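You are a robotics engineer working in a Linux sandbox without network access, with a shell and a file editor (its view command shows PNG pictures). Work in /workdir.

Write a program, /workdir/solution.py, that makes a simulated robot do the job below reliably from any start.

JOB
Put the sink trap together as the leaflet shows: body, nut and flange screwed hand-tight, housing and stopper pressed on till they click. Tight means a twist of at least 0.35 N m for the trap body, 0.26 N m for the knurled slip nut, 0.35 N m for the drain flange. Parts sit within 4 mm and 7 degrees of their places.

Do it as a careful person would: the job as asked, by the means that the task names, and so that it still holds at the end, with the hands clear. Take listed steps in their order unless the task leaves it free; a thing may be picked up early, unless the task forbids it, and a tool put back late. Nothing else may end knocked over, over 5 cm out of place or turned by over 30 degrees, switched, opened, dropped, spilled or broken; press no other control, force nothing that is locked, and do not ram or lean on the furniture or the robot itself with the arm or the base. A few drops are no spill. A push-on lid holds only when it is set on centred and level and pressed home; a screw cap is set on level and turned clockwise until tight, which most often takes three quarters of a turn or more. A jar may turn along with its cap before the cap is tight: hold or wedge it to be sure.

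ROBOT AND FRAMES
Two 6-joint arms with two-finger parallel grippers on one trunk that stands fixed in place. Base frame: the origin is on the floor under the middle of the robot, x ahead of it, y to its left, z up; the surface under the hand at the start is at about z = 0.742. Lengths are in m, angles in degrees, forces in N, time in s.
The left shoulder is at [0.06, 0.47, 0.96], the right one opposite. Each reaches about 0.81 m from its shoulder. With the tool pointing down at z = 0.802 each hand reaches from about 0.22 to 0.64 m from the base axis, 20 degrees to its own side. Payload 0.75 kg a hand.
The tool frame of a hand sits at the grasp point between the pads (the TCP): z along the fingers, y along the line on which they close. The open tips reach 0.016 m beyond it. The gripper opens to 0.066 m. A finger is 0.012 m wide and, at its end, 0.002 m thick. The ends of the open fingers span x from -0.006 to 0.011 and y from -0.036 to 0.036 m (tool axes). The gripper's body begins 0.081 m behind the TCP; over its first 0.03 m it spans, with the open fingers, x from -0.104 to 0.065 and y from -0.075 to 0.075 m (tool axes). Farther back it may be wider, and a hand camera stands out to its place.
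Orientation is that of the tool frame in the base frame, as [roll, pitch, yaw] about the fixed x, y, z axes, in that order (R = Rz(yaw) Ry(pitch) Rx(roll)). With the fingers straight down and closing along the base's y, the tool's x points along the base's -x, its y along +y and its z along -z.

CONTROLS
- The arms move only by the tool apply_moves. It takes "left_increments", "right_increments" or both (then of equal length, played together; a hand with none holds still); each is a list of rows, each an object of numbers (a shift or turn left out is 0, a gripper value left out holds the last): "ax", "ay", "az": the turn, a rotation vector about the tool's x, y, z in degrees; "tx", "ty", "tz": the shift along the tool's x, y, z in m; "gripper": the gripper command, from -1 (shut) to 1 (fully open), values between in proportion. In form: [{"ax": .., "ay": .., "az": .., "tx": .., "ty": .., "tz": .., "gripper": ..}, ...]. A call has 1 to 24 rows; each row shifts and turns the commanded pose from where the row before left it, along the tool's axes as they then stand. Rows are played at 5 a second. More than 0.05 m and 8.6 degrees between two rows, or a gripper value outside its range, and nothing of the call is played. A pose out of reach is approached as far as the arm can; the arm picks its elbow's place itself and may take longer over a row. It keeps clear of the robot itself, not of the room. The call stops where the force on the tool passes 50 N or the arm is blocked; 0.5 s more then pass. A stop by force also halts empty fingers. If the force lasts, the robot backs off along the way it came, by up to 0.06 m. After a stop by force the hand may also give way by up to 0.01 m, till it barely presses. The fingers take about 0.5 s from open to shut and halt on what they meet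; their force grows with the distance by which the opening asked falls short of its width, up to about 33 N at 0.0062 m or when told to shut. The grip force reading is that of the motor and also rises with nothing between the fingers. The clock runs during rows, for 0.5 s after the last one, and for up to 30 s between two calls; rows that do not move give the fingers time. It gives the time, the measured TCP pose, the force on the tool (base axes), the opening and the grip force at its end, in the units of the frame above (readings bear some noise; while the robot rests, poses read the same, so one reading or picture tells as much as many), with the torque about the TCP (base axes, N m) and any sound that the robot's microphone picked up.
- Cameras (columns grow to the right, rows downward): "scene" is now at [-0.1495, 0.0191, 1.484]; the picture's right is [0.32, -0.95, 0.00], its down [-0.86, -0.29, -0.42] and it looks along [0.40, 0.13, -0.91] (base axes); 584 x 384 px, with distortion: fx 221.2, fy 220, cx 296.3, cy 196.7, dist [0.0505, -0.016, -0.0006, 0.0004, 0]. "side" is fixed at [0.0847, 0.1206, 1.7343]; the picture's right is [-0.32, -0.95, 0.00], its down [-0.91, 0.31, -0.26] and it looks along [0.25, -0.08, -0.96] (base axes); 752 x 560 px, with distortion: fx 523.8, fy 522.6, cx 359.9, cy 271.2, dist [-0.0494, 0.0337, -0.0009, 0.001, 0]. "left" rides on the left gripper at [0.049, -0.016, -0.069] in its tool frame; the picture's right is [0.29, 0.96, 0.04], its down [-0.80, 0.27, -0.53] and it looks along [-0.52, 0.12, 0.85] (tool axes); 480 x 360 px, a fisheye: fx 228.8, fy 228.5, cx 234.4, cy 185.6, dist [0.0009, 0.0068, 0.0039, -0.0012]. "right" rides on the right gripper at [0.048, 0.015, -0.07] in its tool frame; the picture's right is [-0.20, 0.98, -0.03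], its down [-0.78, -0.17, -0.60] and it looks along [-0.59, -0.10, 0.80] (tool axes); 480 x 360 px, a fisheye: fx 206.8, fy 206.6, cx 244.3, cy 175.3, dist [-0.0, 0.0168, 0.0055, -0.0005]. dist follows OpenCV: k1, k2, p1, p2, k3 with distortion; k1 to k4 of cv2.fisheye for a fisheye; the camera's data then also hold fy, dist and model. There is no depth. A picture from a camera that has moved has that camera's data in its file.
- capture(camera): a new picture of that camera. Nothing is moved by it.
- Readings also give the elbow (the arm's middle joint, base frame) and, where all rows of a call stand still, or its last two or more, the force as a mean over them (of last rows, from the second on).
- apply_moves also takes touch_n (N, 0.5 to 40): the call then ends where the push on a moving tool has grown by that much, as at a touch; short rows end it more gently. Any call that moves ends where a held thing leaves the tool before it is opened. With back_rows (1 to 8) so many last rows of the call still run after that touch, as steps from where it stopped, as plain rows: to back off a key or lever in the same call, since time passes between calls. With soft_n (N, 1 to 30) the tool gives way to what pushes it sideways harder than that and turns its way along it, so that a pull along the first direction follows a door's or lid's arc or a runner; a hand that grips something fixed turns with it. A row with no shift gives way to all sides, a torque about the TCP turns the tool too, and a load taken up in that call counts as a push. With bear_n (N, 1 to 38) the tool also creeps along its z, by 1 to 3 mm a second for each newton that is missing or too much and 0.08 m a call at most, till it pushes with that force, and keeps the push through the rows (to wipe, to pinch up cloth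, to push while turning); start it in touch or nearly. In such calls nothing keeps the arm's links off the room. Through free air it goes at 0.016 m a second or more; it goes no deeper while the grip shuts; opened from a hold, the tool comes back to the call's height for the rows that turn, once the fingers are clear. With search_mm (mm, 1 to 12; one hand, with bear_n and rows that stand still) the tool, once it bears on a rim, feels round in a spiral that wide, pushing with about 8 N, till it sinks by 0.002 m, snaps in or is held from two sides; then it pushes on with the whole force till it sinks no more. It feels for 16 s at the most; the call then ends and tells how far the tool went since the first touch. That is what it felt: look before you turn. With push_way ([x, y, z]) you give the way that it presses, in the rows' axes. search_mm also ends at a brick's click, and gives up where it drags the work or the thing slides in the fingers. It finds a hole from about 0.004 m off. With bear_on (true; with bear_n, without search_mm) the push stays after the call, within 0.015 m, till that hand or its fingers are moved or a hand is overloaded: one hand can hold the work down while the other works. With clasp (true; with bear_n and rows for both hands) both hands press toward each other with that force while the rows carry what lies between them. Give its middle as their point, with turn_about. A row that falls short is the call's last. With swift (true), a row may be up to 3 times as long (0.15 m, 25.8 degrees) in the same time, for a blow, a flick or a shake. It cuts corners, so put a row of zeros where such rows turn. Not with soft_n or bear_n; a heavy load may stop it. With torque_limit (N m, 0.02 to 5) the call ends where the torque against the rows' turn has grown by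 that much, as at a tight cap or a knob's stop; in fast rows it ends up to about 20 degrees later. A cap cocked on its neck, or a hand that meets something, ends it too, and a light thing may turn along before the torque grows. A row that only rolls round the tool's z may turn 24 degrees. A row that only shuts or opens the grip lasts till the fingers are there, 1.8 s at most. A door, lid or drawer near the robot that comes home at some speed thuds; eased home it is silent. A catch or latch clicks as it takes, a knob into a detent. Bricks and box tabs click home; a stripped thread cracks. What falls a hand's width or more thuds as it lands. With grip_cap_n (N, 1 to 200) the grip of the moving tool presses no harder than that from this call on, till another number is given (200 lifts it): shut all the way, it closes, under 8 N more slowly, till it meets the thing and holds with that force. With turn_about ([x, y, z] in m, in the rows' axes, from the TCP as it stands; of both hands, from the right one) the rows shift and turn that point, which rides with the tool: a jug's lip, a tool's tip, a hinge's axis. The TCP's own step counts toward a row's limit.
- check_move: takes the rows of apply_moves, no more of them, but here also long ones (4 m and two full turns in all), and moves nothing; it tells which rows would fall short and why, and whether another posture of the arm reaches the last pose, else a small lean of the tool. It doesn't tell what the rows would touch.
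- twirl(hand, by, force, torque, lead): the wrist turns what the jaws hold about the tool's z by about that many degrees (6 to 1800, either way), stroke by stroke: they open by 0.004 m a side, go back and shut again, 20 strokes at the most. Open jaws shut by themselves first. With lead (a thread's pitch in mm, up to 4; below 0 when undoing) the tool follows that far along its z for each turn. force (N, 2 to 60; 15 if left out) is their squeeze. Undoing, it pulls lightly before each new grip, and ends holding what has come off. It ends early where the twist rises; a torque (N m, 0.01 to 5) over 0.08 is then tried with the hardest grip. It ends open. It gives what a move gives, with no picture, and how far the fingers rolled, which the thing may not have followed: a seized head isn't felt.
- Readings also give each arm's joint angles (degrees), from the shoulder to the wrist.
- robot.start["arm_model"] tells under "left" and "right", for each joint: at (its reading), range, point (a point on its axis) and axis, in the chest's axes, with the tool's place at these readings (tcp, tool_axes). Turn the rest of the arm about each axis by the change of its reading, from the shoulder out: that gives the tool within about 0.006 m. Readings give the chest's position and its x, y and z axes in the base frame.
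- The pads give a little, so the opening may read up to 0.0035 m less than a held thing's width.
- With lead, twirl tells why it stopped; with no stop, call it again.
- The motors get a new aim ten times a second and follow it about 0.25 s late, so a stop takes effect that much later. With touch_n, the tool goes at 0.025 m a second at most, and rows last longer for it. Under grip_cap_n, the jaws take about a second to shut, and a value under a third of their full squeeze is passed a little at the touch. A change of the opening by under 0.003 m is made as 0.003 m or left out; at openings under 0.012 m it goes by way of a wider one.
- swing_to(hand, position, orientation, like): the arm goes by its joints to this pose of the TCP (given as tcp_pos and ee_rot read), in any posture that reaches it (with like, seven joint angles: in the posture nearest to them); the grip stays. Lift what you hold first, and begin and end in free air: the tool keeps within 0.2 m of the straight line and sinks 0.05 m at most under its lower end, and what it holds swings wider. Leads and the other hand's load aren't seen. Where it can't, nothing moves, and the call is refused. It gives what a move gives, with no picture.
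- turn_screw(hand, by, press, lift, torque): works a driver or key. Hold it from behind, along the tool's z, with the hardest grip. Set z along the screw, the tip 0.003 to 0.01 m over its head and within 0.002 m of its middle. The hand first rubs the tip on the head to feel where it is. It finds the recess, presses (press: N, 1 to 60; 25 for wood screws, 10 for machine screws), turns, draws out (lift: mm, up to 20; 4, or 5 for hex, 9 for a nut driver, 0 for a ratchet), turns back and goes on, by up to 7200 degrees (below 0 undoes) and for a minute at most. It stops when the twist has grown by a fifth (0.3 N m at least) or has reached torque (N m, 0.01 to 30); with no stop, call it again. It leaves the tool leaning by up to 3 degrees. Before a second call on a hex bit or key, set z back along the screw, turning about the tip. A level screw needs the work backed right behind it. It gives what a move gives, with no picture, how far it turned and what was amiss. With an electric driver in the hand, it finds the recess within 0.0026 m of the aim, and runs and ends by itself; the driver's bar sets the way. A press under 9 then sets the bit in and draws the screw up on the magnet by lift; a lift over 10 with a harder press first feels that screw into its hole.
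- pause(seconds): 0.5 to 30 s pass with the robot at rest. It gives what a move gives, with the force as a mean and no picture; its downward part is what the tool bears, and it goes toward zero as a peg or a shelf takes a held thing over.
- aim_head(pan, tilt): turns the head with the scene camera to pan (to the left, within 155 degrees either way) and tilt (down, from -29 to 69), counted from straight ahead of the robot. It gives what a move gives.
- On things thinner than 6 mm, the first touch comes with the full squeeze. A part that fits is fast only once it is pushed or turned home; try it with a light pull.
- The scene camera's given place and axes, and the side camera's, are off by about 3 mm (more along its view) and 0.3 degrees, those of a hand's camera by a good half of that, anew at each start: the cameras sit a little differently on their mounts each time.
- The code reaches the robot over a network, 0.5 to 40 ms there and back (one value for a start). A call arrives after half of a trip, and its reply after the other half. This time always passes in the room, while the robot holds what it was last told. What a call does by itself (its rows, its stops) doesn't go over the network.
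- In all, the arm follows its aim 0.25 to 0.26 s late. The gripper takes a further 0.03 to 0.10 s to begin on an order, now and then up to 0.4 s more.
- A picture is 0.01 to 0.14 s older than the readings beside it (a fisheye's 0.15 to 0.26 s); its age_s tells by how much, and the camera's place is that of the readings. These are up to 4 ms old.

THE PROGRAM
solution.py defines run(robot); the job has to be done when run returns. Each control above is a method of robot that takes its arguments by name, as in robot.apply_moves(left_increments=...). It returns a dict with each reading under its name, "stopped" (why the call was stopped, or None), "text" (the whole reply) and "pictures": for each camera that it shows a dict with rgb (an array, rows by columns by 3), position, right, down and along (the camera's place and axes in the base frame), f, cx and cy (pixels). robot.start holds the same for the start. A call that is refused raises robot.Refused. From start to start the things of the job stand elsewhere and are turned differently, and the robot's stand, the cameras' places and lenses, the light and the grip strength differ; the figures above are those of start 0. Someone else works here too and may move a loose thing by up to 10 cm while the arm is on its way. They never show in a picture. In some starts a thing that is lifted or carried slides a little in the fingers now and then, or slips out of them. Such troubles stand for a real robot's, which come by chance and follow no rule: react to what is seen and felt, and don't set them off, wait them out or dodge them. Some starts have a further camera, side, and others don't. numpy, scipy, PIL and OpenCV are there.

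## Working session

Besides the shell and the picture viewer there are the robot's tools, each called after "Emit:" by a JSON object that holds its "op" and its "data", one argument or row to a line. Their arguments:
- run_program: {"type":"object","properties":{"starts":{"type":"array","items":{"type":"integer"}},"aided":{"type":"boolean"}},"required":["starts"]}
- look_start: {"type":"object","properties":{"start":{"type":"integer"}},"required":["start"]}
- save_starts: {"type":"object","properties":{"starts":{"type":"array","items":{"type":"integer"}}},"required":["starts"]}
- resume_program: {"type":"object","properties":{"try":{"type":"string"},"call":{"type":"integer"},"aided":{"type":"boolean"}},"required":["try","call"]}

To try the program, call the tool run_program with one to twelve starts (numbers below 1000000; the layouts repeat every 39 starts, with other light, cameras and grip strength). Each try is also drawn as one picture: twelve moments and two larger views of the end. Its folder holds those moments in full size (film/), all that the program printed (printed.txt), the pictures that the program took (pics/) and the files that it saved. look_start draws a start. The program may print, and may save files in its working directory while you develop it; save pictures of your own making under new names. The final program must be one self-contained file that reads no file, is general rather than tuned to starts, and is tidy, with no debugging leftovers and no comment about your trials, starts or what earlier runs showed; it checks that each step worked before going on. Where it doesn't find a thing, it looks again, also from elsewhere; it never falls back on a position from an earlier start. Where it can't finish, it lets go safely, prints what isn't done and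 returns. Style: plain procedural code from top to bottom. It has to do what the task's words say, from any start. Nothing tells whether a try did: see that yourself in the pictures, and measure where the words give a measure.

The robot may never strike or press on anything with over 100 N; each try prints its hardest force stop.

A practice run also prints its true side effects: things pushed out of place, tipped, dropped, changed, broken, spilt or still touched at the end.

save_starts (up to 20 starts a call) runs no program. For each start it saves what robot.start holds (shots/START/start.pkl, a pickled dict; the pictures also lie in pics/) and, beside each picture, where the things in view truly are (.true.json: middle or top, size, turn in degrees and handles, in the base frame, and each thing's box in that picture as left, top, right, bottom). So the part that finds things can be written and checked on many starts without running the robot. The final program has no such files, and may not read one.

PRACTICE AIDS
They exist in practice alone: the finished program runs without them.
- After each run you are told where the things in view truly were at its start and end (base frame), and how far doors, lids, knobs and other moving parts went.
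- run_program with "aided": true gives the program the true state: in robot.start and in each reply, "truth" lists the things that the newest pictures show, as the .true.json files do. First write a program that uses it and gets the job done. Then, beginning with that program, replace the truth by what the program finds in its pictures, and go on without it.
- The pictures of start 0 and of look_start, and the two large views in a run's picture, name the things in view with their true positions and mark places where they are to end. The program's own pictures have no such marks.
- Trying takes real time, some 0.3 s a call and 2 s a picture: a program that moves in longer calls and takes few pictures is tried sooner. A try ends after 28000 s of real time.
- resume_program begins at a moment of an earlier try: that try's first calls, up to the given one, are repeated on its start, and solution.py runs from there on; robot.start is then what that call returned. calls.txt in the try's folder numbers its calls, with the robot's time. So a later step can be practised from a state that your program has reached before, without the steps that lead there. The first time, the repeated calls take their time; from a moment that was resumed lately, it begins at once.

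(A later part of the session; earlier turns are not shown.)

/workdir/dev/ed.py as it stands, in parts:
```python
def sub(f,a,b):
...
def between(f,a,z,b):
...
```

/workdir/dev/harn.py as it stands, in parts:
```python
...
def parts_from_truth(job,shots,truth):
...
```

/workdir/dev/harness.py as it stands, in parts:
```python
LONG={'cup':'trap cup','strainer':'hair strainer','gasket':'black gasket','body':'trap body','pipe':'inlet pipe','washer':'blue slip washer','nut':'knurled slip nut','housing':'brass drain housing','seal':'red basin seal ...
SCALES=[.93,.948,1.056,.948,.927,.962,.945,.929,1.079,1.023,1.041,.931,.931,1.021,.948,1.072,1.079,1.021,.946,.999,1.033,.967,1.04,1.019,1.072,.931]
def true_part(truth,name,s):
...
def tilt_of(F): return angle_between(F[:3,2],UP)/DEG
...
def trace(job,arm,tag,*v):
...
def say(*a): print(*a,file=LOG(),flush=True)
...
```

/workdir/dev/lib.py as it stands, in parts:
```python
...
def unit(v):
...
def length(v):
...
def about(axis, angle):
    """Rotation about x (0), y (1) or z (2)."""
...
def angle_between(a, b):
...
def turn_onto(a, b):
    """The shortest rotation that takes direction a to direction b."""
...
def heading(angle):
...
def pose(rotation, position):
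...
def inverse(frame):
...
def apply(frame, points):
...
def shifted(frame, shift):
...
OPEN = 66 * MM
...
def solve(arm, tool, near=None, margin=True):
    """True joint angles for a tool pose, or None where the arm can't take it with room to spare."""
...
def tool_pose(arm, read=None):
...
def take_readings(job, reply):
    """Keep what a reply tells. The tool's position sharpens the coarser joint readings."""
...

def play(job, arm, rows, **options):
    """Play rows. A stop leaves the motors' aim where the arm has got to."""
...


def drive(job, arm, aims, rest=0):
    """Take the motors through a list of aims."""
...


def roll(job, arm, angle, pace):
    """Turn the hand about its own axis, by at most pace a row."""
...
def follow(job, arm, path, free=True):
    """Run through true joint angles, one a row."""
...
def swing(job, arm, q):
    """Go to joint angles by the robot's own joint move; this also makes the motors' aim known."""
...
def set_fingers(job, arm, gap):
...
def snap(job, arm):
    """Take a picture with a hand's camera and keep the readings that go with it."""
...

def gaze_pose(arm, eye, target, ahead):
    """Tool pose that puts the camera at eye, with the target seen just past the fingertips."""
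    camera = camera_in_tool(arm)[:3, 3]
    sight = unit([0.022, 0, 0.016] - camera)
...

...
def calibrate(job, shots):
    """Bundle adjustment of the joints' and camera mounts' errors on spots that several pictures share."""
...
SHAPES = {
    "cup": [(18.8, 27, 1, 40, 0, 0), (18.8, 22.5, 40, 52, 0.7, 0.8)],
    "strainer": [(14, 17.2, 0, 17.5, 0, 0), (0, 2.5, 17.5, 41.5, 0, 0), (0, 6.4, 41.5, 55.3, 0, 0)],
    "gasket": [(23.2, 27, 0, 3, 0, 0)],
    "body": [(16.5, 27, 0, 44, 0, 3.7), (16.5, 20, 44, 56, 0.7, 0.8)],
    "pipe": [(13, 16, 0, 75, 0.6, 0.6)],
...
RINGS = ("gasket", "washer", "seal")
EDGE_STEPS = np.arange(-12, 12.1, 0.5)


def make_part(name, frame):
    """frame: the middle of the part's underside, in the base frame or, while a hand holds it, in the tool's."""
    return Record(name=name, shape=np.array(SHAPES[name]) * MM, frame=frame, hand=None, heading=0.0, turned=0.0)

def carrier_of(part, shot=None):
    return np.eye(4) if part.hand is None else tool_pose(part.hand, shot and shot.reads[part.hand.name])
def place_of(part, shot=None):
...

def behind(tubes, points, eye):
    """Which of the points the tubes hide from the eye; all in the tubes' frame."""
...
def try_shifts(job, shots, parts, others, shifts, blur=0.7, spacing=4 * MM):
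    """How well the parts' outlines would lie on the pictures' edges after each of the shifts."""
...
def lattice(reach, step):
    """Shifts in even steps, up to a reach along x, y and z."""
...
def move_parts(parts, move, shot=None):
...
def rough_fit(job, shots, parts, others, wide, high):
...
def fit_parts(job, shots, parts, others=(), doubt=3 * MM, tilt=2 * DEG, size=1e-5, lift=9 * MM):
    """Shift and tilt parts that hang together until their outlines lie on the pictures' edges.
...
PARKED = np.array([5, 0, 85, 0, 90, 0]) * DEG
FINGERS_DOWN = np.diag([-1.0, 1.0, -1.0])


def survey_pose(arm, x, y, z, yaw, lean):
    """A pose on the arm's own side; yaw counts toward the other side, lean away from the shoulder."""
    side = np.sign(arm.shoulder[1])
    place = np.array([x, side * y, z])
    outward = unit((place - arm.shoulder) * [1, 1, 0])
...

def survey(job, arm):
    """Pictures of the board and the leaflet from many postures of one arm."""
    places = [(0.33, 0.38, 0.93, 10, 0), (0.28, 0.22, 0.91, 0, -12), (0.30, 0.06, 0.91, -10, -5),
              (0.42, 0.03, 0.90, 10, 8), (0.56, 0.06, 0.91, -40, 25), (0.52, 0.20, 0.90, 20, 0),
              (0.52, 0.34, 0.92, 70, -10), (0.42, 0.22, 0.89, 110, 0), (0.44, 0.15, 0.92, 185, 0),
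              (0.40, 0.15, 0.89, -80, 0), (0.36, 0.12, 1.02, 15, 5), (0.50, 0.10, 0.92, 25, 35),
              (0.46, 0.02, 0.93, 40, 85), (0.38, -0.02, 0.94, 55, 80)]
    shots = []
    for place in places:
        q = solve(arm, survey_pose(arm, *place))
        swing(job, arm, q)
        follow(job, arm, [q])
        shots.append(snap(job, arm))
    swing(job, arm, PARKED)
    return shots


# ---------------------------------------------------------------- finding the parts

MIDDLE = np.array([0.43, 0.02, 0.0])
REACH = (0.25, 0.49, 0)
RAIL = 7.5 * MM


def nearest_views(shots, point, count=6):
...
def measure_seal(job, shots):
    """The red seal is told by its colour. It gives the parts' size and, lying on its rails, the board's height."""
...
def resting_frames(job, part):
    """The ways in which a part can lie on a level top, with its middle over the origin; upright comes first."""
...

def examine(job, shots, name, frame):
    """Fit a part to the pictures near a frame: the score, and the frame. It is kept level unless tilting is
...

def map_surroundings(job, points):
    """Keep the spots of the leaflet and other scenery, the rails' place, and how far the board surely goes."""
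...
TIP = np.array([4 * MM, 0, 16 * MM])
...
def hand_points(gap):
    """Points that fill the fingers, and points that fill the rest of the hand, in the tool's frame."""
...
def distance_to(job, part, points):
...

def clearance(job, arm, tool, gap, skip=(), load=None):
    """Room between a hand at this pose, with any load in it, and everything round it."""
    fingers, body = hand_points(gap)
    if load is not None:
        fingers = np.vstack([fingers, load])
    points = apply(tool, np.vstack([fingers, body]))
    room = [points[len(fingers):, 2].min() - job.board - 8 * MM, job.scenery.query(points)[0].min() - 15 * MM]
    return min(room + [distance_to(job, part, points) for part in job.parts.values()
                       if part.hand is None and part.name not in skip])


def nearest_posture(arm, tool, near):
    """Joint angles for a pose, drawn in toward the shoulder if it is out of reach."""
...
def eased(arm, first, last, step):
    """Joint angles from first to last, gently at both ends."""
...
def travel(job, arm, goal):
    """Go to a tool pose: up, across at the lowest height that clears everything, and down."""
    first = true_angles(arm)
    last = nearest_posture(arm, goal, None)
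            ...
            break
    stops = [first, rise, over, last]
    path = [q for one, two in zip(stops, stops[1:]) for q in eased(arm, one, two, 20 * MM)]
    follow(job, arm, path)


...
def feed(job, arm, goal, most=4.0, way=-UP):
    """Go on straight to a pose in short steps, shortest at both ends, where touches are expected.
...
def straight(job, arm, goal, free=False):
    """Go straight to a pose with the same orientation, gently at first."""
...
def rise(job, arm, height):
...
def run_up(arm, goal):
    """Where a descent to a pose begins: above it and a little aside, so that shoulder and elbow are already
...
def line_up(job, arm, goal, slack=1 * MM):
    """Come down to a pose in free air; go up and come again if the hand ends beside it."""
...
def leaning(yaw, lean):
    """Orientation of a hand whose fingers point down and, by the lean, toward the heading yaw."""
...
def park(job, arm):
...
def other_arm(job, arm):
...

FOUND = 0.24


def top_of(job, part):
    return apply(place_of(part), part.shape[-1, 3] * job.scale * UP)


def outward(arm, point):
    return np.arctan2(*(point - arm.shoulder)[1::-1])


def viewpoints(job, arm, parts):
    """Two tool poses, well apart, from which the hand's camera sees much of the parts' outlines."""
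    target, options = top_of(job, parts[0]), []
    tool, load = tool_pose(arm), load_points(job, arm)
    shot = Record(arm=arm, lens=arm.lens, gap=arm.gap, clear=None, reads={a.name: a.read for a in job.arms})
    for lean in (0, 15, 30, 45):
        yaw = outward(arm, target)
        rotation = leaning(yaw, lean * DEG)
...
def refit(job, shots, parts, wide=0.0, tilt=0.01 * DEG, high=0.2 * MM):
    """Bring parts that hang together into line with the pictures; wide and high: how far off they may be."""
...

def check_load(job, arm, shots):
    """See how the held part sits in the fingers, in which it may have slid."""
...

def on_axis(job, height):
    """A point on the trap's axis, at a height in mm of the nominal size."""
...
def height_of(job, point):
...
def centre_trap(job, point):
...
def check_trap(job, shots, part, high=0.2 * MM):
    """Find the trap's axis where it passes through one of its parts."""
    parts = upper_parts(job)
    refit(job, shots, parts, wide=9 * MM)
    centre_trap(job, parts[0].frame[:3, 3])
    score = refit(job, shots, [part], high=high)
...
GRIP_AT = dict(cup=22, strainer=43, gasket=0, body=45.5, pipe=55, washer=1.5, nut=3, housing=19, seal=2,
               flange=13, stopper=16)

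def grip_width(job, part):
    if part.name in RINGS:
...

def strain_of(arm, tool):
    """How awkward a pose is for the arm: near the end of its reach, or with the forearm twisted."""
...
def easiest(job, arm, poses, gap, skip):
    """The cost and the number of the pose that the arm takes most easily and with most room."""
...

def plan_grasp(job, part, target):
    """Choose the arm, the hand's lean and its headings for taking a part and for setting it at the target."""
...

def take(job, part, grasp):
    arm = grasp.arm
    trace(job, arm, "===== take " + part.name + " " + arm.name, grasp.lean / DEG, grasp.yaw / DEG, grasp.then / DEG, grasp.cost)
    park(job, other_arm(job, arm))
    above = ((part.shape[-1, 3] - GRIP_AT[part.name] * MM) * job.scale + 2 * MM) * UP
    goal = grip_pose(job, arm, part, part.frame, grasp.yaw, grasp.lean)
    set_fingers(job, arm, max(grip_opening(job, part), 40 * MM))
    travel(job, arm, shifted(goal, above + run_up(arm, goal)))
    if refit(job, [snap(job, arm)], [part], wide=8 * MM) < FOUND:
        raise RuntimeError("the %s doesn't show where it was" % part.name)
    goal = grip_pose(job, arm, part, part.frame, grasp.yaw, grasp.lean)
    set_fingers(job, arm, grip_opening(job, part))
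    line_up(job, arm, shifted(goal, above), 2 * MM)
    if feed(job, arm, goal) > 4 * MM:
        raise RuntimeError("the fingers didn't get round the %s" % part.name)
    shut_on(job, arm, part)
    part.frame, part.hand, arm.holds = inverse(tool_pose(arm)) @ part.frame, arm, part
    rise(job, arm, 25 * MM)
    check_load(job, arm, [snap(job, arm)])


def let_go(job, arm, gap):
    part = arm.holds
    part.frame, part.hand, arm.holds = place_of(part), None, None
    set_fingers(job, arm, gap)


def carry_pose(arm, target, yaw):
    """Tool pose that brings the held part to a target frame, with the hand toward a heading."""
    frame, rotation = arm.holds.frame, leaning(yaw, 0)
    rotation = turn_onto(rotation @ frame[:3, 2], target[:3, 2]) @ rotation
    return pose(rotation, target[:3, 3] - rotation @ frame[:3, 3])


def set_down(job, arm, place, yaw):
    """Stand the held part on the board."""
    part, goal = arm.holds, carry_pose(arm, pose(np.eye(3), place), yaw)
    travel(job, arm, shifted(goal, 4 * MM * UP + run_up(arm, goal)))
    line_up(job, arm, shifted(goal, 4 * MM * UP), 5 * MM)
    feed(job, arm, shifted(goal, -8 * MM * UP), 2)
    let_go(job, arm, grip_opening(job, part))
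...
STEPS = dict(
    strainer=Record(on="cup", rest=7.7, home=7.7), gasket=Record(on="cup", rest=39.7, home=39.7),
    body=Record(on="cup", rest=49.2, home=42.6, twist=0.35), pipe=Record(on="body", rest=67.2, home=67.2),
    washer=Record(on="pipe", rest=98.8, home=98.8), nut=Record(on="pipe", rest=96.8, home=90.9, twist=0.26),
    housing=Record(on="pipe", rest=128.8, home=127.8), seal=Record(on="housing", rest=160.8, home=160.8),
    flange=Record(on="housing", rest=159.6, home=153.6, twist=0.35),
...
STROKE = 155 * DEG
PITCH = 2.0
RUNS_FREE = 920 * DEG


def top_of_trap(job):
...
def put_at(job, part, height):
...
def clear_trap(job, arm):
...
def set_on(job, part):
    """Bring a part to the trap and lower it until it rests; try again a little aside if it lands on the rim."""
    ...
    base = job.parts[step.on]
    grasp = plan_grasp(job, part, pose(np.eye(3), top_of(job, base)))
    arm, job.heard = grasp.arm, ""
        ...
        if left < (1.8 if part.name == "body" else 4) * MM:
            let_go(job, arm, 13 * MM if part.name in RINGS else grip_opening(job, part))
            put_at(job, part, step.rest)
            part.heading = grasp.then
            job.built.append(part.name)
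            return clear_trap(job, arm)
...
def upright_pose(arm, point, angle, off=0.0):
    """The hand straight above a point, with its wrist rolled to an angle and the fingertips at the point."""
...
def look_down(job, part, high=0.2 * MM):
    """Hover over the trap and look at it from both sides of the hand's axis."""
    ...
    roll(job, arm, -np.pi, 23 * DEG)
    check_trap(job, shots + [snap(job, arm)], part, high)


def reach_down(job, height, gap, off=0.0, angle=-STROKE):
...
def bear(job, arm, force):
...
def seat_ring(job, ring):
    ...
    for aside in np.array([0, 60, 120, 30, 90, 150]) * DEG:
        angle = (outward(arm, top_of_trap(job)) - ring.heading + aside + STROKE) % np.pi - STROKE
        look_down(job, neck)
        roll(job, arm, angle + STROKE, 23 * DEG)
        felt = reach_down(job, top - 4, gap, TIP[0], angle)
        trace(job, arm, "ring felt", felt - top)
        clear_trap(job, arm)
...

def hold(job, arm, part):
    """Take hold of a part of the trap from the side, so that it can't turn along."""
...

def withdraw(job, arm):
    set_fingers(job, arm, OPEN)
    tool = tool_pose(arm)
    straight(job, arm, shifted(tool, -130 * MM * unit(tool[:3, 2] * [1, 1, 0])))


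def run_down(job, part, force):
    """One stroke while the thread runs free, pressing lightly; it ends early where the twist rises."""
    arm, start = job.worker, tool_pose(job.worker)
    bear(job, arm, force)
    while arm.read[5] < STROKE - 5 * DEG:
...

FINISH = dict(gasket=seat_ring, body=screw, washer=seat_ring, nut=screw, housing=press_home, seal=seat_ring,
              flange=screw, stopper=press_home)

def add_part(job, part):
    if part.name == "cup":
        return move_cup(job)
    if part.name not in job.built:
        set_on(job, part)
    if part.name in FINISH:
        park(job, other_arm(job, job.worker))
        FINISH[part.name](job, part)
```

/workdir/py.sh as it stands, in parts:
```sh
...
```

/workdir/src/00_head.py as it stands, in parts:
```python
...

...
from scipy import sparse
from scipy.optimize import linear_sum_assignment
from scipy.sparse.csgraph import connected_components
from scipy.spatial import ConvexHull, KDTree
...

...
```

```bash
cd /workdir && cp -r src tmp/src_033 && cat > tmp/e1.py <<'E'
from ed import *
# ---- arm
between('src/20_arm.py','def play(','def drive(','''def play(job, arm, rows):
    """Play rows. A stop leaves the motors' aim where the arm has got to."""
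    for k in range(0, len(rows), 24):
        reply = take_readings(job, job.robot.apply_moves(**{arm.name + "_increments": rows[k:k + 24]}))
        if reply["stopped"] or "out of reach" in reply["text"]:
            arm.aim = arm.read
            raise RuntimeError("the %s arm was stopped: %s" % (arm.name, reply["stopped"] or "out of reach"))


''')
between('src/30_cam.py','\n\ndef gaze_pose',None,'')
sub('src/00_head.py','from scipy.optimize import linear_sum_assignment\n','')
# ---- moves
between('src/60_moves.py','def clearance(','def nearest_posture(','''def clearance(job, arm, tool, gap, skip=(), load=None):
    """Room between a hand at this pose and everything round it. The fingers may reach down to the board,
    unless the hand is on its way, when the points of its load are given."""
    fingers, body = hand_points(gap)
    points = apply(tool, np.vstack([fingers, body] + ([] if load is None else [load])))
    lowest = points[len(fingers) * (load is None):, 2].min()
    room = [lowest - job.board - 8 * MM, job.scenery.query(points)[0].min() - 15 * MM]
    return min(room + [distance_to(job, part, points) for part in job.parts.values()
                       if part.hand is None and part.name not in skip])


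''')
sub('src/60_moves.py','''    stops = [first, rise, over, last]
    path = [q for one, two in zip(stops, stops[1:]) for q in eased(arm, one, two, 20 * MM)]
    follow(job, arm, path)
''','''    up, across, down = (eased(arm, one, two, 20 * MM) for one, two in ((first, rise), (rise, over), (over, last)))
    if rise[4] * over[4] > 0:
        follow(job, arm, up + across + down)
    else:
        follow(job, arm, up, free=False)
        swing(job, arm, over)
        follow(job, arm, down)
''')
sub('src/60_moves.py','''across at the lowest height that clears everything, and down."""''','''across at the lowest height that clears everything, and down.
    Rows can't take the wrist through its straight posture, so there the arm goes across by its joints."""''')
# ---- look
sub('src/70_look.py','''    refit(job, shots, parts, wide=9 * MM)
''','''    if refit(job, shots, parts, wide=9 * MM) < SURE:
        refit(job, shots, parts, wide=36 * MM)
''')
sub('src/70_look.py','FOUND = 0.24\n\n\n','')
sub('src/40_parts.py','EDGE_STEPS = np.arange(-12, 12.1, 0.5)\n','''EDGE_STEPS = np.arange(-12, 12.1, 0.5)
# Shares of a part's outline that the pictures must bear out for it to count as found, and as beyond doubt.
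FOUND = 0.24
SURE = 0.35
''')
sub('src/40_parts.py','''def carrier_of(''','''def copy_at(part, frame):
    return Record(name=part.name, shape=part.shape, frame=frame, hand=None)


def carrier_of(''')
open('/workdir/src/70_look.py','a').write('''

def outlet_heading(job, shots):
    """Which way the trap body's outlet points."""
    body, angles = job.parts["body"], np.arange(72) * 5 * DEG
    outlet = Record(name="outlet", shape=np.array([(11.5, 13, 20, 48, 0, 0)]) * MM)
    frames = [body.frame @ pose(about(2, angle) @ about(1, np.pi / 2), 30 * MM * job.scale * UP) for angle in angles]
    return angles[np.argmax([try_shifts(job, shots, [copy_at(outlet, frame)], [body], np.zeros((1, 3)), 1.0, 2 * MM)
                             for frame in frames])]
''')
# ---- grasp
between('src/75_grasp.py','def grip_width(','def strain_of(','''def grip_width(job, part, level=None):
    """How wide a part is between fingers whose tips are at a level."""
    if part.name in RINGS:
        return (part.shape[0, 1] - part.shape[0, 0]) * job.scale
    return 2 * job.scale * part.shape[part.shape[:, 3] > (level or GRIP_AT[part.name]) * MM, 1].max()


def grip_opening(job, part, level=None):
    return min(grip_width(job, part, level) + 14 * MM, OPEN)


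def grip_pose(job, arm, part, frame, yaw, lean):
    """Tool pose that takes a part, lying at this frame, round its middle or, if a ring, by its wall.
    The lean counts from the part's axis."""
    rotation = turn_onto(UP, frame[:3, 2]) @ leaning(yaw, lean)
    point = apply(frame, (GRIP_AT[part.name] * MM * job.scale + 4 * MM * np.sin(lean)) * UP)
    if part.name in RINGS:
        point = point - np.sign(arm.mount[1, 3]) * rotation[:, 1] * part.shape[0, :2].mean() * job.scale
        return pose(rotation, point - rotation @ (TIP + [3 * MM * np.sin(lean), 0, 0]))
    deeper = np.interp(lean / DEG, (45, 80), (0, 7)) * MM
    return pose(rotation, point - rotation @ (TIP + [8 * MM * np.sin(lean) - 1 * MM - deeper, 0, -deeper]))


''')
between('src/75_grasp.py','def plan_grasp(','def take(','''def best_grasp(job, part, start, target, leans=(0, 10, 20, 30, 40, 50)):
    """Choose the arm, the hand's lean and its headings for taking a part at one frame and setting it at another."""
    options, yaws, gap = [], np.arange(24) * 15 * DEG, grip_opening(job, part)
    for arm in job.arms:
        for lean in np.array(leans) * DEG:
            (take, one), (put, two) = (
                easiest(job, arm, [grip_pose(job, arm, part, frame, yaw, lean) for yaw in yaws], gap, skip)
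                for frame, skip in ((start, [part.name]), (target, [part.name] + job.built)))
            options.append(Record(cost=take + 1.5 * put + 2 * lean ** 2, arm=arm, lean=lean, yaw=yaws[one],
                                  then=yaws[two], target=target))
    return min(options, key=lambda option: option.cost)


def grips(job, arm, part, level=None):
    width = grip_width(job, part, level)
    return max(width - 4.5 * MM, 0.4 * MM) < arm.gap < width + 2.5 * MM


def shut_on(job, arm, part, level=None):
    set_fingers(job, arm, 0)
    trace(job, arm, "shut", grip_width(job, part, level))
    if not grips(job, arm, part, level):
        raise RuntimeError("the fingers didn't shut on the %s" % part.name)


''')
between('src/75_grasp.py','def take(',None,'''def take(job, part, grasp):
    """Look at a part from just above, pick it up and see how it sits in the fingers."""
    if np.isinf(grasp.cost):
        raise RuntimeError("no hand can take the %s to its place" % part.name)
    arm = grasp.arm
    trace(job, arm, "===== take " + part.name + " " + arm.name, grasp.lean / DEG, grasp.yaw / DEG, grasp.then / DEG, grasp.cost)
    park(job, other_arm(job, arm))
    goal = grip_pose(job, arm, part, part.frame, grasp.yaw, grasp.lean)
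    above = (highest(job, part) - apply(goal, TIP)[2] + 2 * MM + 6 * MM * abs(goal[2, 0])) * UP
    set_fingers(job, arm, max(grip_opening(job, part), 40 * MM))
    travel(job, arm, shifted(goal, above + run_up(arm, goal)))
    if refit(job, [snap(job, arm)], [part], wide=8 * MM) < FOUND:
        raise RuntimeError("the %s doesn't show where it was" % part.name)
    goal = grip_pose(job, arm, part, part.frame, grasp.yaw, grasp.lean)
    set_fingers(job, arm, grip_opening(job, part))
    line_up(job, arm, shifted(goal, above), 2 * MM)
    if feed(job, arm, goal) > 4 * MM:
        raise RuntimeError("the fingers didn't get round the %s" % part.name)
    shut_on(job, arm, part)
    arm.came_from = Record(target=part.frame, then=grasp.yaw)
    part.frame, part.hand, arm.holds = inverse(tool_pose(arm)) @ part.frame, arm, part
    rise(job, arm, 25 * MM)
    check_load(job, arm, [snap(job, arm)])


def let_go(job, arm):
    part = arm.holds
    part.frame, part.hand, arm.holds = place_of(part), None, None
    set_fingers(job, arm, 13 * MM if part.name in RINGS else grip_opening(job, part))


def carry_pose(arm, target, yaw):
    """Tool pose that brings the held part to a target frame, with the hand toward a heading."""
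    frame, rotation = arm.holds.frame, leaning(yaw, 0)
    rotation = turn_onto(UP, target[:3, 2]) @ turn_onto(rotation @ frame[:3, 2], UP) @ rotation
    return pose(rotation, target[:3, 3] - rotation @ frame[:3, 3])


def set_down(job, arm, plan):
    """Lower the held part to the plan's target until it is felt to rest, and let it go."""
    part, goal = arm.holds, carry_pose(arm, plan.target, plan.then)
    travel(job, arm, shifted(goal, 8 * MM * UP + run_up(arm, goal)))
    see_load(job, arm, [snap(job, arm)])
    goal = carry_pose(arm, plan.target, plan.then)
    line_up(job, arm, shifted(goal, 6 * MM * UP), 5 * MM)
    feed(job, arm, shifted(goal, -10 * MM * UP), 2)
    let_go(job, arm)
    part.frame = pose(plan.target[:3, :3], [*part.frame[:2, 3], plan.target[2, 3]])
    rise(job, arm, highest(job, part) - apply(tool_pose(arm), TIP)[2] + 20 * MM)


def board_places(job, part):
    """Free places on the board, and a cost for those with little room or near the outermost parts."""
    places = job.board_outline.mean(0) + lattice((0.2, 0.3, 0), 5 * MM)
    inside = np.array([cv2.pointPolygonTest(np.float32(job.board_outline[:, :2]), p[:2], True) for p in places])
    taken = job.rails + [middle_of(job, other) for other in job.parts.values() if other is not part]
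    room = np.min([length((places - spot)[:, :2]) for spot in taken], 0)
    good = (inside > 0) & (room > 62 * MM)
    return places[good], (6 * MM / (inside[good] + 2 * MM)) ** 2 + (30 * MM / (room[good] - 58 * MM)) ** 2


def move_cup(job):
    """Stand the cup where one hand can work on the trap from straight above and the other reaches it too."""
    cup = job.parts["cup"]
    places, cost = board_places(job, cup)
    reach = np.array([length((places - arm.shoulder)[:, :2]) for arm in job.arms])
    for span, limit, ease in zip(np.sort(reach, 0), (0.555, 0.75), (0.025, 0.08)):
        cost += (ease / np.maximum(limit - span, 1e-4)) ** 2
    best = cost.argmin()
    job.worker = job.arms[reach[:, best].argmin()]
    grasp = best_grasp(job, cup, cup.frame, pose(np.eye(3), places[best]))
    take(job, cup, grasp)
    set_down(job, grasp.arm, grasp)
    job.built = ["cup"]


def plan_turn_over(job, part):
    """A move that stands a fallen part up or, where no hand can, lays it so that one can next time."""
    places, cost = board_places(job, part)
    cost += (length(places - middle_of(job, part)) / 0.2) ** 2 + ((places[:, 0] - 0.36) / 0.06) ** 2
    if job.built:
        cost += (0.15 / length((places - on_axis(job, 0))[:, :2])) ** 4
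    upright, *others = [shifted(frame, places[cost.argmin()]) for frame in resting_frames(job, part)]
    direct = best_grasp(job, part, part.frame, upright)
    if direct.cost < 15:
        return direct
    options = [(direct.cost, direct)]
    for frame in [frame for frame in others if frame[2, 2] > -0.3][::2]:
        first = best_grasp(job, part, part.frame, frame, (60, 90, 120, 135))
        options.append((first.cost + best_grasp(job, part, frame, upright, (30, 50)).cost, first))
    return min(options, key=lambda option: option[0])[1]


def stand_up(job, part):
    for _ in range(4):
        if angle_between(part.frame[:3, 2], UP) < 25 * DEG:
            return
        grasp = plan_turn_over(job, part)
        take(job, part, grasp)
        set_down(job, grasp.arm, grasp)
        look_again(job, part)
    raise RuntimeError("the %s can't be stood up" % part.name)
''')
# ---- build
sub('src/80_build.py','''    grasp = plan_grasp(job, part, pose(np.eye(3), top_of(job, base)))''','''    grasp = best_grasp(job, part, part.frame, pose(np.eye(3), top_of(job, base)))''')
sub('src/80_build.py','''let_go(job, arm, 13 * MM if part.name in RINGS else grip_opening(job, part))''','''let_go(job, arm)''')
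sub('src/80_build.py','''            part.heading = grasp.then
''','''            part.heading, part.turned = grasp.then, 0.0
''')
sub('src/80_build.py','''    check_trap(job, shots + [snap(job, arm)], part, high)
''','''    shots.append(snap(job, arm))
    check_trap(job, shots, part, high)
    return shots


def roll_across(job, direction):
    """Roll the hovering hand forward, no more than needed, until its fingers stand on both sides of a heading."""
    angle = (outward(job.worker, top_of_trap(job)) - direction + STROKE) % np.pi
    roll(job, job.worker, angle, 23 * DEG)
    return angle - STROKE
''')
sub('src/80_build.py','''        angle = (outward(arm, top_of_trap(job)) - ring.heading + aside + STROKE) % np.pi - STROKE
        look_down(job, neck)
        roll(job, arm, angle + STROKE, 23 * DEG)
        felt = reach_down(job, top - 4, gap, TIP[0], angle)
''','''        look_down(job, neck)
        felt = reach_down(job, top - 4, gap, TIP[0], roll_across(job, ring.heading - aside))
''')
between('src/80_build.py','def hold(','def withdraw(','''def come_beside(job, arm, part, lift=0.0):
    set_fingers(job, arm, OPEN)
    travel(job, arm, shifted(hold_pose(job, arm, part, 130 * MM), (lift + 25 * MM) * UP))


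def hold(job, arm, part):
    """Take hold of a part of the trap from the side, so that it can't turn along."""
    shots = []
    for back in (80 * MM, 45 * MM):
        straight(job, arm, hold_pose(job, arm, part, back), free=True)
        shots.insert(0, snap(job, arm))
    check_trap(job, shots, part, 2 * MM)
    if feed(job, arm, hold_pose(job, arm, part, 0), 4, heading(outward(arm, top_of_trap(job)))) > 3 * MM:
        raise RuntimeError("the fingers didn't get round the %s" % part.name)
    shut_on(job, arm, part)
    bear(job, arm, 0)


''')
between('src/80_build.py','def run_down(','FINISH =','''def grip_from_above(job, part, level, angle=-STROKE):
    height = height_of(job, part.frame[:3, 3]) + level
    if reach_down(job, height, grip_opening(job, part, level), angle=angle) > height + 4:
        raise RuntimeError("the fingers didn't get round the %s" % part.name)
    shut_on(job, job.worker, part, level)


def turn_by(job, part, angle, pace):
    """Turn the gripped part clockwise; returns the twist that is then felt."""
    arm = job.worker
    roll(job, arm, angle, pace)
    part.turned += angle
    put_at(job, part, max(height_of(job, part.frame[:3, 3]) - PITCH * angle / (2 * np.pi), STEPS[part.name].home))
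    trace(job, arm, "turn", part.turned / DEG, arm.read[5] / DEG, (arm.aim - arm.read)[5] / DEG, other_arm(job, arm).moment[2], tool_pose(arm)[:2, 3] / MM)
    return arm.moment[2]


def run_down(job, part, force, until=np.inf):
    """Turn quickly, pressing lightly, to the end of the stroke or until the twist rises or the hand wanders."""
    arm, start = job.worker, tool_pose(job.worker)
    bear(job, arm, force)
    while arm.read[5] < STROKE - 5 * DEG and part.turned < until:
        twist = turn_by(job, part, min(45 * DEG, STROKE - arm.read[5]), 16 * DEG)
        if twist > 0.25 or length((tool_pose(arm) - start)[:2, 3]) > 9 * MM:
            break
    bear(job, arm, 0)


def tighten(job, part):
    """Turn in small steps, to the end of the stroke or until the twist stays well over the one asked for
    or the pads slip. Tells whether the part is tight."""
    arm, twists, wanted = job.worker, np.zeros(2), STEPS[part.name].twist
    while arm.read[5] < STROKE and twists[-2:].min() < wanted + 0.18 and (twists > 0.25).sum() < 9:
        step = 6 if twists[-1] < 0.2 else 2 if twists[-1] < wanted + 0.18 else 0.5
        twists = np.r_[twists, turn_by(job, part, step * DEG, 7 * DEG)]
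    bear(job, arm, 0)
    return np.convolve(twists, [0.5, 0.5]).max() > wanted + 0.1


def tighten_in_air(job, part, level, angle):
    """Lift the trap by the part, high enough for the other hand to hold the cup, tighten the part,
    and stand the trap back on the board."""
    arm, helper, cup = job.worker, other_arm(job, job.worker), job.parts["cup"]
    for lift in np.arange(65, 150, 10) * MM:
        if all(clearance(job, helper, shifted(hold_pose(job, helper, cup, back), lift * UP), OPEN, job.built) > 12 * MM
               for back in np.arange(0, 140, 10) * MM):
            break
    come_beside(job, helper, cup, lift)
    grip_from_above(job, part, level, angle)
    built, start = [job.parts[name] for name in job.built], tool_pose(arm)
    frames = [each.frame for each in built]
    try:
        rise(job, arm, lift)
        move_parts(built, tool_pose(arm) @ inverse(start))
        hold(job, helper, cup)
        return tighten(job, part)
    finally:
        for each, frame in zip(built, frames):
            each.frame = frame
        withdraw(job, helper)
        if grips(job, arm, part, level):
            down = upright_pose(arm, apply(start, TIP * UP), arm.read[5])
            line_up(job, arm, shifted(down, 4 * MM * UP), 4 * MM)
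            feed(job, arm, shifted(down, -8 * MM * UP), 3)


def screw(job, part):
    """Turn a part clockwise, stroke by stroke, until it is tight. The housing turns freely on the pipe,
    so the other hand holds it all along against the flange."""
    arm, helper, step, tight = job.worker, other_arm(job, job.worker), STEPS[part.name], False
    if part.name == "flange":
        park(job, arm)
        come_beside(job, helper, job.parts["housing"])
        hold(job, helper, job.parts["housing"])
    shots = look_down(job, part, 1.5 * MM)
    for _ in range(8):
        if part.name == "flange":
            grip_from_above(job, part, GRIP_AT["flange"])
            run_down(job, part, 3, SHORTEST_THREAD)
            tight = part.turned >= SHORTEST_THREAD and tighten(job, part)
        elif part.turned < LONGEST_THREAD or height_of(job, part.frame[:3, 3]) > step.rest - 3:
            grip_from_above(job, part, GRIP_AT[part.name])
            run_down(job, part, 8)
        elif part.name == "body":
            tight = tighten_in_air(job, part, 22, roll_across(job, outlet_heading(job, shots)))
        else:
            tight = tighten_in_air(job, part, GRIP_AT["nut"], -STROKE)
        set_fingers(job, arm, arm.gap + 16 * MM)
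        centre_trap(job, tool_pose(arm)[:3, 3])
        clear_trap(job, arm)
        shots = look_down(job, part, 1.5 * MM)
        if tight:
            break
    withdraw(job, helper)
    park(job, helper)
    if not tight or height_of(job, part.frame[:3, 3]) > step.home + 2.5:
        raise RuntimeError("the %s isn't screwed home" % part.name)


''')
between('src/80_build.py','def withdraw(','def grip_from_above(','''def withdraw(job, arm):
    """Open a level hand and draw it back from the trap."""
    tool = tool_pose(arm)
    way = 140 * MM - length((on_axis(job, 0) - tool[:3, 3])[:2])
    if tool[2, 2] > -0.3 and way > 20 * MM:
        set_fingers(job, arm, OPEN)
        straight(job, arm, shifted(tool_pose(arm), -way * unit(tool[:3, 2] * [1, 1, 0])))


''')
sub('src/80_build.py','RUNS_FREE = 920 * DEG\n','''# A thread takes about three turns; more or less, depending on where it catches.
SHORTEST_THREAD = 740 * DEG
LONGEST_THREAD = 1100 * DEG
''')
between('src/80_build.py','def add_part(',None,'''def add_part(job, part):
    if part.name not in job.built:
        stand_up(job, part)
        if part.name == "cup":
            move_cup(job)
        else:
            set_on(job, part)
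    if part.name in FINISH:
        park(job, other_arm(job, job.worker))
        FINISH[part.name](job, part)
''')
between('src/70_look.py','def check_load(','def on_axis(','''def see_load(job, arm, shots):
    """See how the held part sits in the fingers, in which it may have slid; returns the fit's score."""
    part, before = arm.holds, arm.holds.frame
    firm, frame = refit(job, shots, [part], tilt=(3 if part.name in RINGS else 0.7) * DEG, high=0.7 * MM), part.frame
    part.frame = before
    slid = refit(job, shots, [part], wide=7 * MM, tilt=7 * DEG, high=7 * MM)
    if slid < firm + 0.05:
        part.frame = frame
    return max(firm, slid)


def check_load(job, arm, shots):
    if see_load(job, arm, shots) < FOUND or not grips(job, arm, arm.holds):
        raise RuntimeError("the %s doesn't show in the fingers" % arm.holds.name)


''')
between('src/70_look.py','def top_of(','def outward(','')
sub('src/40_parts.py','''def behind(''','''def top_of(job, part):
    return apply(place_of(part), part.shape[-1, 3] * job.scale * UP)


def middle_of(job, part):
    return apply(place_of(part), part.shape[-1, 3] * job.scale / 2 * UP)


def highest(job, part):
    """How high a part reaches, however it lies."""
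    frame = place_of(part)
    return frame[2, 3] + job.scale * (part.shape[:, 2:4] * frame[2, 2] + part.shape[:, 1:2] * length(frame[:2, 2])).max()


def behind(''')
# ---- survey / find
between('src/50_survey.py','def survey(',None,'''def survey(job, arm):
    """Pictures of the board and the leaflet from many postures of one arm."""
    shots = []
    for place in OVERVIEWS + SLANT_VIEWS:
        q = solve(arm, survey_pose(arm, *place))
        swing(job, arm, q)
        follow(job, arm, [q])
        shots.append(snap(job, arm))
    swing(job, arm, PARKED)
    return shots


def look_round(job, arm, turned):
    """Pictures of the arm's side of the board, from above all that stands on it."""
    park(job, other_arm(job, arm))
    set_fingers(job, arm, OPEN)
    shots, lowest = [], max(highest(job, part) for part in job.parts.values()) + 40 * MM
    for x, y, z, yaw, lean in OVERVIEWS:
        travel(job, arm, survey_pose(arm, x, y, max(z, lowest), yaw + turned, lean))
        shots.append(snap(job, arm))
    return shots
''')
sub('src/50_survey.py','''FINGERS_DOWN = np.diag([-1.0, 1.0, -1.0])
''','''FINGERS_DOWN = np.diag([-1.0, 1.0, -1.0])
OVERVIEWS = [(0.33, 0.38, 0.93, 10, 0), (0.28, 0.22, 0.91, 0, -12), (0.30, 0.06, 0.91, -10, -5),
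             (0.42, 0.03, 0.90, 10, 8), (0.56, 0.06, 0.91, -40, 25), (0.52, 0.20, 0.90, 20, 0),
             (0.52, 0.34, 0.92, 70, -10), (0.42, 0.22, 0.89, 110, 0)]
SLANT_VIEWS = [(0.44, 0.15, 0.92, 185, 0), (0.40, 0.15, 0.89, -80, 0), (0.36, 0.12, 1.02, 15, 5),
               (0.50, 0.10, 0.92, 25, 35), (0.46, 0.02, 0.93, 40, 85), (0.38, -0.02, 0.94, 55, 80)]
''')
between('src/55_find.py','def examine(','def map_surroundings(','''def examine(job, shots, part, frame):
    """A copy of a part, fitted to the pictures near a frame, with the fit's score. It keeps the frame's tilt
    unless another is clearly better."""
    trial, views = copy_at(part, frame), nearest_views(shots, middle_of(job, copy_at(part, frame)))
    trial.score = 0.0
    if len(views) >= 2:
        rough_fit(job, views, [trial], (), 4 * MM, 7.5 * MM)
        trial.score = fit_parts(job, views, [trial], doubt=1.5 * MM, tilt=0.01 * DEG)
        tilted = copy_at(part, trial.frame)
        tilted.score = fit_parts(job, views, [tilted], doubt=3.5 * MM, tilt=10 * DEG) - 0.03 * (frame[2, 2] > 0.99)
        trial = max(trial, tilted, key=lambda each: each.score)
        trial.score -= 0.04 * (frame[2, 2] < -0.99)
    return trial


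def search(job, shots, part, frames, taken):
    """The likeliest frames of a part all over the table, apart from places that are taken."""
    shifts, found, chosen = lattice((0.031, 0.031, 0), 3 * MM), [], []
    for tile in MIDDLE + job.board * UP + lattice(REACH, 0.06):
        views = nearest_views(shots, tile + part.shape[-1, 3] / 2 * UP, 4)
        free = shifts[np.all(length((tile + shifts[:, None] - taken)[..., :2]) > 28 * MM, 1)]
        for frame in frames if len(free) else ():
            scores = try_shifts(job, views, [copy_at(part, shifted(frame, tile))], (), free, 1.2, 7 * MM)
            found.append((scores.max(), shifted(frame, tile + free[scores.argmax()])))
    for _, frame in sorted(found, key=lambda place: -place[0])[:60]:
        if all(length((frame - other)[:3, 3]) > 20 * MM or length((frame - other)[:3, 2]) > 0.4 for other in chosen):
            chosen.append(frame)
    return chosen[:7]


def locate(job, shots, lost, known):
    """Find parts anywhere on the table, first standing and then lying; the best fits get their places first."""
    lost, known = list(lost), list(known)
    for steepest, needed in ((0.99, SURE), (-1, FOUND)):
        taken = np.reshape([middle_of(job, part) for part in known], (-1, 3))
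        trials = []
        for part in lost:
            frames = [frame for frame in resting_frames(job, part) if abs(frame[2, 2]) > steepest]
            trials += [(examine(job, shots, part, frame), part) for frame in search(job, shots, part, frames, taken)]
        for trial, part in sorted(trials, key=lambda pair: -pair[0].score):
            if trial.score > needed and all(
                    other is not part and length((middle_of(job, other) - middle_of(job, trial))[:2]) > 28 * MM
                    for other in known):
                part.frame = trial.frame
                known.append(part)
                trace_found(job, trial)
        lost = [part for part in lost if not any(part is other for other in known)]
    return [part.name for part in lost]


''')
open('/workdir/src/55_find.py','a').write('''

def find_everything(job):
    """Look round with both arms; learn their errors from the pictures, and find all the parts in them."""
    for arm in job.arms:
        swing(job, arm, PARKED)
    shots = [shot for arm in job.arms for shot in survey(job, arm)]
    spots = calibrate(job, shots).points
    measure_seal(job, shots)
    job.parts = {name: make_part(name, pose(np.eye(3), MIDDLE + job.board * UP)) for name in SHAPES}
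    missing = locate(job, shots, job.parts.values(), [])
    map_surroundings(job, spots)
    if missing:
        look_again(job, job.parts[missing[0]])
        map_surroundings(job, spots)


def whole_trap(job):
    """The trap, as far as it is built, as one part."""
    cup = job.parts["cup"]
    tubes = np.vstack([job.parts[name].shape + (job.parts[name].frame - cup.frame)[2, 3] / job.scale
                       * np.array([0, 0, 1, 1, 0, 0]) for name in job.built if name not in RINGS + ("strainer",)])
    return Record(name="trap", shape=tubes[tubes[:, 3].argsort()], frame=cup.frame, hand=None)


def look_again(job, part):
    """Look over the whole board for what has moved or fallen, above all for the part whose turn it is.
    If it was let go over the trap and doesn't lie anywhere else, it is taken to be on the trap."""
    was_on, shots = part.name in job.built, []
    job.built = [name for name in job.built if name != part.name]
    things = [each for each in job.parts.values() if each.name not in job.built] + [whole_trap(job)] * bool(job.built)
    raise NotImplementedError
''')
E
./py.sh tmp/e1.py && ./build.sh tmp/t1.py
cat >> dev/harness.py <<'E'
def trace_found(job,t):
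    say('  found',t.name,'%.2f'%t.score,t.frame[:3,3]/MM-[0,0,job.board/MM],'tilt %.0f'%tilt_of(t.frame))
E
./build.sh tmp/t1.py
cat > tmp/d2.py <<'E'
from off import *
import lib
for k in sys.argv[1:]:
    job,shots=loadcal(k); truth={t['name']:t for t in read(rundir(k))[0][3].get('truth',[])}; truth={**job.truth,**truth}
    S={}; lib.trace_found=lambda job,t:S.__setitem__(t.name,t.score)
    t=time.time(); measure_seal(job,shots)
    job.parts={n:make_part(n,np.eye(4)) for n in SHAPES}
    miss=locate(job,shots,job.parts.values(),[])
    d=np.array([middle_of(job,p)-(truth[LONG[n]]['centre'] if n!='body' else middle_of(job,true_part(truth,n,job.scale))) for n,p in job.parts.items()]); off=np.median(d,0)
    print(k,'scale %.3f (%.3f)'%(job.scale,SCALES[int(k.split('_')[1])]),'missing',miss,'off',off/MM,'%.0fs'%(time.time()-t))
    for (n,p),e in zip(job.parts.items(),d-off): print('   %-8s %.2f'%(n,S.get(n,0)),e/MM,'tilt %.0f (%s)'%(tilt_of(p.frame),truth[LONG[n]].get('tilt')),flush=True)
E
./py.sh tmp/d2.py 8_15 33_5 > tmp/d2a.txt 2>&1 & ./py.sh tmp/d2.py 8_3 8_8 > tmp/d2b.txt 2>&1; wait; cat tmp/d2a.txt tmp/d2b.txt
```

```text
8_15 scale 1.074 (1.072) missing [] off [ 6.07 -2.37  1.08] 119s
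   cup      0.52 [-0.81 -0.22  0.00] tilt 0 (0)
   strainer 0.62 [ 0.00 -0.89  0.08] tilt 0 (0)
   gasket   0.63 [ 1.98  0.46 -1.49] tilt 0 (0)
   body     0.42 [-0.84 -2.02 -0.22] tilt 0 (0)
   pipe     0.48 [ 0.85  1.40  0.85] tilt 0 (0)
   washer   0.65 [ 1.40  0.81 -0.04] tilt 0 (0)
   nut      0.53 [-2.61 -2.30 -0.23] tilt 0 (0)
   housing  0.48 [-1.65  0.00 -1.18] tilt 0 (0)
   seal     0.68 [ 0.26  0.96  0.74] tilt 0 (0)
   flange   0.44 [-2.08 -0.40  1.12] tilt 0 (0)
   stopper  0.31 [ 422.63  182.03   20.98] tilt 49 (52)
33_5 scale 0.966 (0.962) missing [] off [ 2.90 -2.03 -0.95] 106s
   cup      0.45 [ 0.49 -0.56 -0.03] tilt 0 (0)
   strainer 0.52 [ 0.82  0.94  0.00] tilt 0 (0)
   gasket   0.50 [ 0.24  0.56 -1.12] tilt 0 (0)
   body     0.39 [-1.00 -0.69  0.77] tilt 0 (0)
   pipe     0.41 [-391.21 -446.35  -23.57] tilt 95 (0)
   washer   0.50 [ 0.57  0.86  0.91] tilt 0 (0)
   nut      0.40 [-0.01  0.85  0.55] tilt 14 (11)
   housing  0.47 [-0.42 -0.51 -0.98] tilt 0 (0)
   seal     0.62 [ 0.00  0.53  0.37] tilt 0 (0)
   flange   0.44 [ 0.70  0.00  0.06] tilt 0 (0)
   stopper  0.52 [-1.26 -0.08 -1.35] tilt 0 (0)
8_3 scale 0.946 (0.948) missing [] off [-1.54  4.02  4.04] 115s
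   cup      0.55 [ 0.00  0.00  0.00] tilt 0 (0)
   strainer 0.60 [ 1.20  0.33  0.71] tilt 0 (0)
   gasket   0.62 [-2.80 -1.94 -1.75] tilt 0 (0)
   body     0.45 [ 0.87  1.26  0.18] tilt 0 (0)
   pipe     0.54 [-1.75  0.00  0.76] tilt 0 (0)
   washer   0.65 [-1.31 -1.56 -0.18] tilt 0 (0)
   nut      0.52 [ 0.12  1.34  0.13] tilt 0 (0)
   housing  0.58 [-0.35 -1.75 -0.90] tilt 0 (0)
   seal     0.71 [-0.85 -1.03  0.81] tilt 0 (0)
   flange   0.53 [ 1.21 -0.42 -0.36] tilt 0 (0)
   stopper  0.51 [ 2.38  1.33 -1.39] tilt 0 (0)
8_8 scale 1.085 (1.079) missing [] off [-5.19  3.83  0.70] 79s
   cup      0.48 [-0.38  0.09  0.54] tilt 0 (0)
   strainer 0.66 [ 0.00  1.78  1.08] tilt 0 (0)
   gasket   0.57 [-5.58  0.00 -2.18] tilt 0 (0)
   body     0.44 [ 0.77  2.37  1.92] tilt 0 (0)
   pipe     0.41 [-2.47  0.99 -0.62] tilt 0 (0)
   washer   0.57 [-4.02 -0.32 -0.17] tilt 0 (0)
   nut      0.50 [ 2.39 -0.75  0.26] tilt 0 (0)
   housing  0.54 [ 3.81  2.56  2.16] tilt 0 (0)
   seal     0.68 [-2.16 -0.37  0.00] tilt 0 (0)
   flange   0.48 [ 1.61 -0.76 -0.39] tilt 0 (0)
   stopper  0.49 [ 3.18 -1.72 -1.22] tilt 0 (0)
```

```bash
cd /workdir && cat > tmp/d3.py <<'E'
from off import *
import lib
ims=[];lab=[]
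def sharp(job,views,t):
    sh=np.array([np.zeros(3)]+[6*MM*heading(a) for a in np.arange(16)*22.5*DEG]); s=try_shifts(job,views,[t],(),sh,0.7,2*MM); return s[0],s[1:].max()
for k,n in (('8_15','stopper'),('33_5','pipe')):
    job,shots=loadcal(k); truth={t['name']:t for t in read(rundir(k))[0][3].get('truth',[])}; truth={**job.truth,**truth}
    parts_from_truth(job,shots,truth); measure_seal(job,shots); p=job.parts[n]; c=np.array(truth[LONG[n]]['centre'])+job.off; print(k,c,truth[LONG[n]])
    taken=np.array([middle_of(job,o) for o in job.parts.values() if o is not p])
    for fr in (resting_frames(job,p)[:1],resting_frames(job,p)):
      for F in search(job,shots,p,fr,taken)[:(3 if len(fr)==1 else 7)]:
        t=examine(job,shots,p,F); v=nearest_views(shots,middle_of(job,t)); print('  ',(middle_of(job,t)-c)/MM,'tilt %.0f score %.2f'%(tilt_of(t.frame),t.score),len(v),'orient %.2f ring %.2f'%sharp(job,v,t))
        for s in v[:2]: ims.append(overlay(job,s,[t],.06,200)); lab.append('%s %.2f'%(n,t.score))
    for s in nearest_views(shots,c,4): ims.append(crop(s,c,.06,200)[0]); lab.append('true')
mont(ims,'/workdir/tmp/m.png',8,1,lab)
E
./py.sh tmp/d3.py
```

```text
8_15 [ 0.26 -0.23  0.77] {'name': 'pop-up stopper', 'centre': [0.254, -0.226, 0.766], 'size': [0.051, 0.051, 0.029], 'yaw': -92.0, 'tilt': 52, 'foot_top_z': [0.734, 0.798]}
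   [ 411.71  184.22    8.53] tilt 0 score 0.23 6 orient 0.19 ring 0.16
   [443.32 440.66  -4.50] tilt 0 score 0.23 6 orient 0.14 ring 0.13
   [ 287.16 -234.86  -10.84] tilt 0 score 0.21 6 orient 0.18 ring 0.17
   [ 436.07  190.39   10.58] tilt 53 score 0.25 6 orient 0.27 ring 0.22
   [ 423.43  182.00   21.04] tilt 49 score 0.31 6 orient 0.39 ring 0.23
   [-34.03 130.45  10.54] tilt 52 score 0.13 5 orient 0.13 ring 0.10
   [ 292.73 -244.18   -1.46] tilt 54 score 0.23 6 orient 0.22 ring 0.21
   [ 362.41  144.74    7.25] tilt 56 score 0.16 6 orient 0.15 ring 0.15
   [ 431.57  197.65    5.41] tilt 51 score 0.27 6 orient 0.22 ring 0.23
   [ 428.41  169.45   16.92] tilt 59 score 0.25 6 orient 0.24 ring 0.22
33_5 [ 0.57  0.10  0.77] {'name': 'inlet pipe', 'centre': [0.563, 0.1, 0.772], 'size': [0.031, 0.031, 0.072], 'yaw': 41.0, 'tilt': 0, 'foot_top_z': [0.736, 0.808]}
   [-0.54  0.28  1.72] tilt 0 score 0.33 6 orient 0.32 ring 0.18
   [ 132.30 -195.16    2.22] tilt 0 score 0.19 6 orient 0.14 ring 0.12
   [-112.55 -338.55    3.56] tilt 0 score 0.20 6 orient 0.13 ring 0.10
   [-374.38 -538.06  -10.26] tilt 89 score 0.30 2 orient 0.31 ring 0.31
   [-236.92  322.92   -7.27] tilt 91 score 0.17 3 orient 0.12 ring 0.11
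   [-373.01 -174.15   -9.16] tilt 93 score 0.35 2 orient 0.34 ring 0.30
   [-226.13  425.75  -33.70] tilt 91 score 0.25 4 orient 0.21 ring 0.21
   [-243.75  260.43  -27.63] tilt 91 score 0.19 6 orient 0.15 ring 0.15
   [-391.48 -446.39  -23.68] tilt 95 score 0.41 3 orient 0.30 ring 0.28
   [-319.09 -451.01  -24.35] tilt 87 score 0.33 3 orient 0.27 ring 0.25
```

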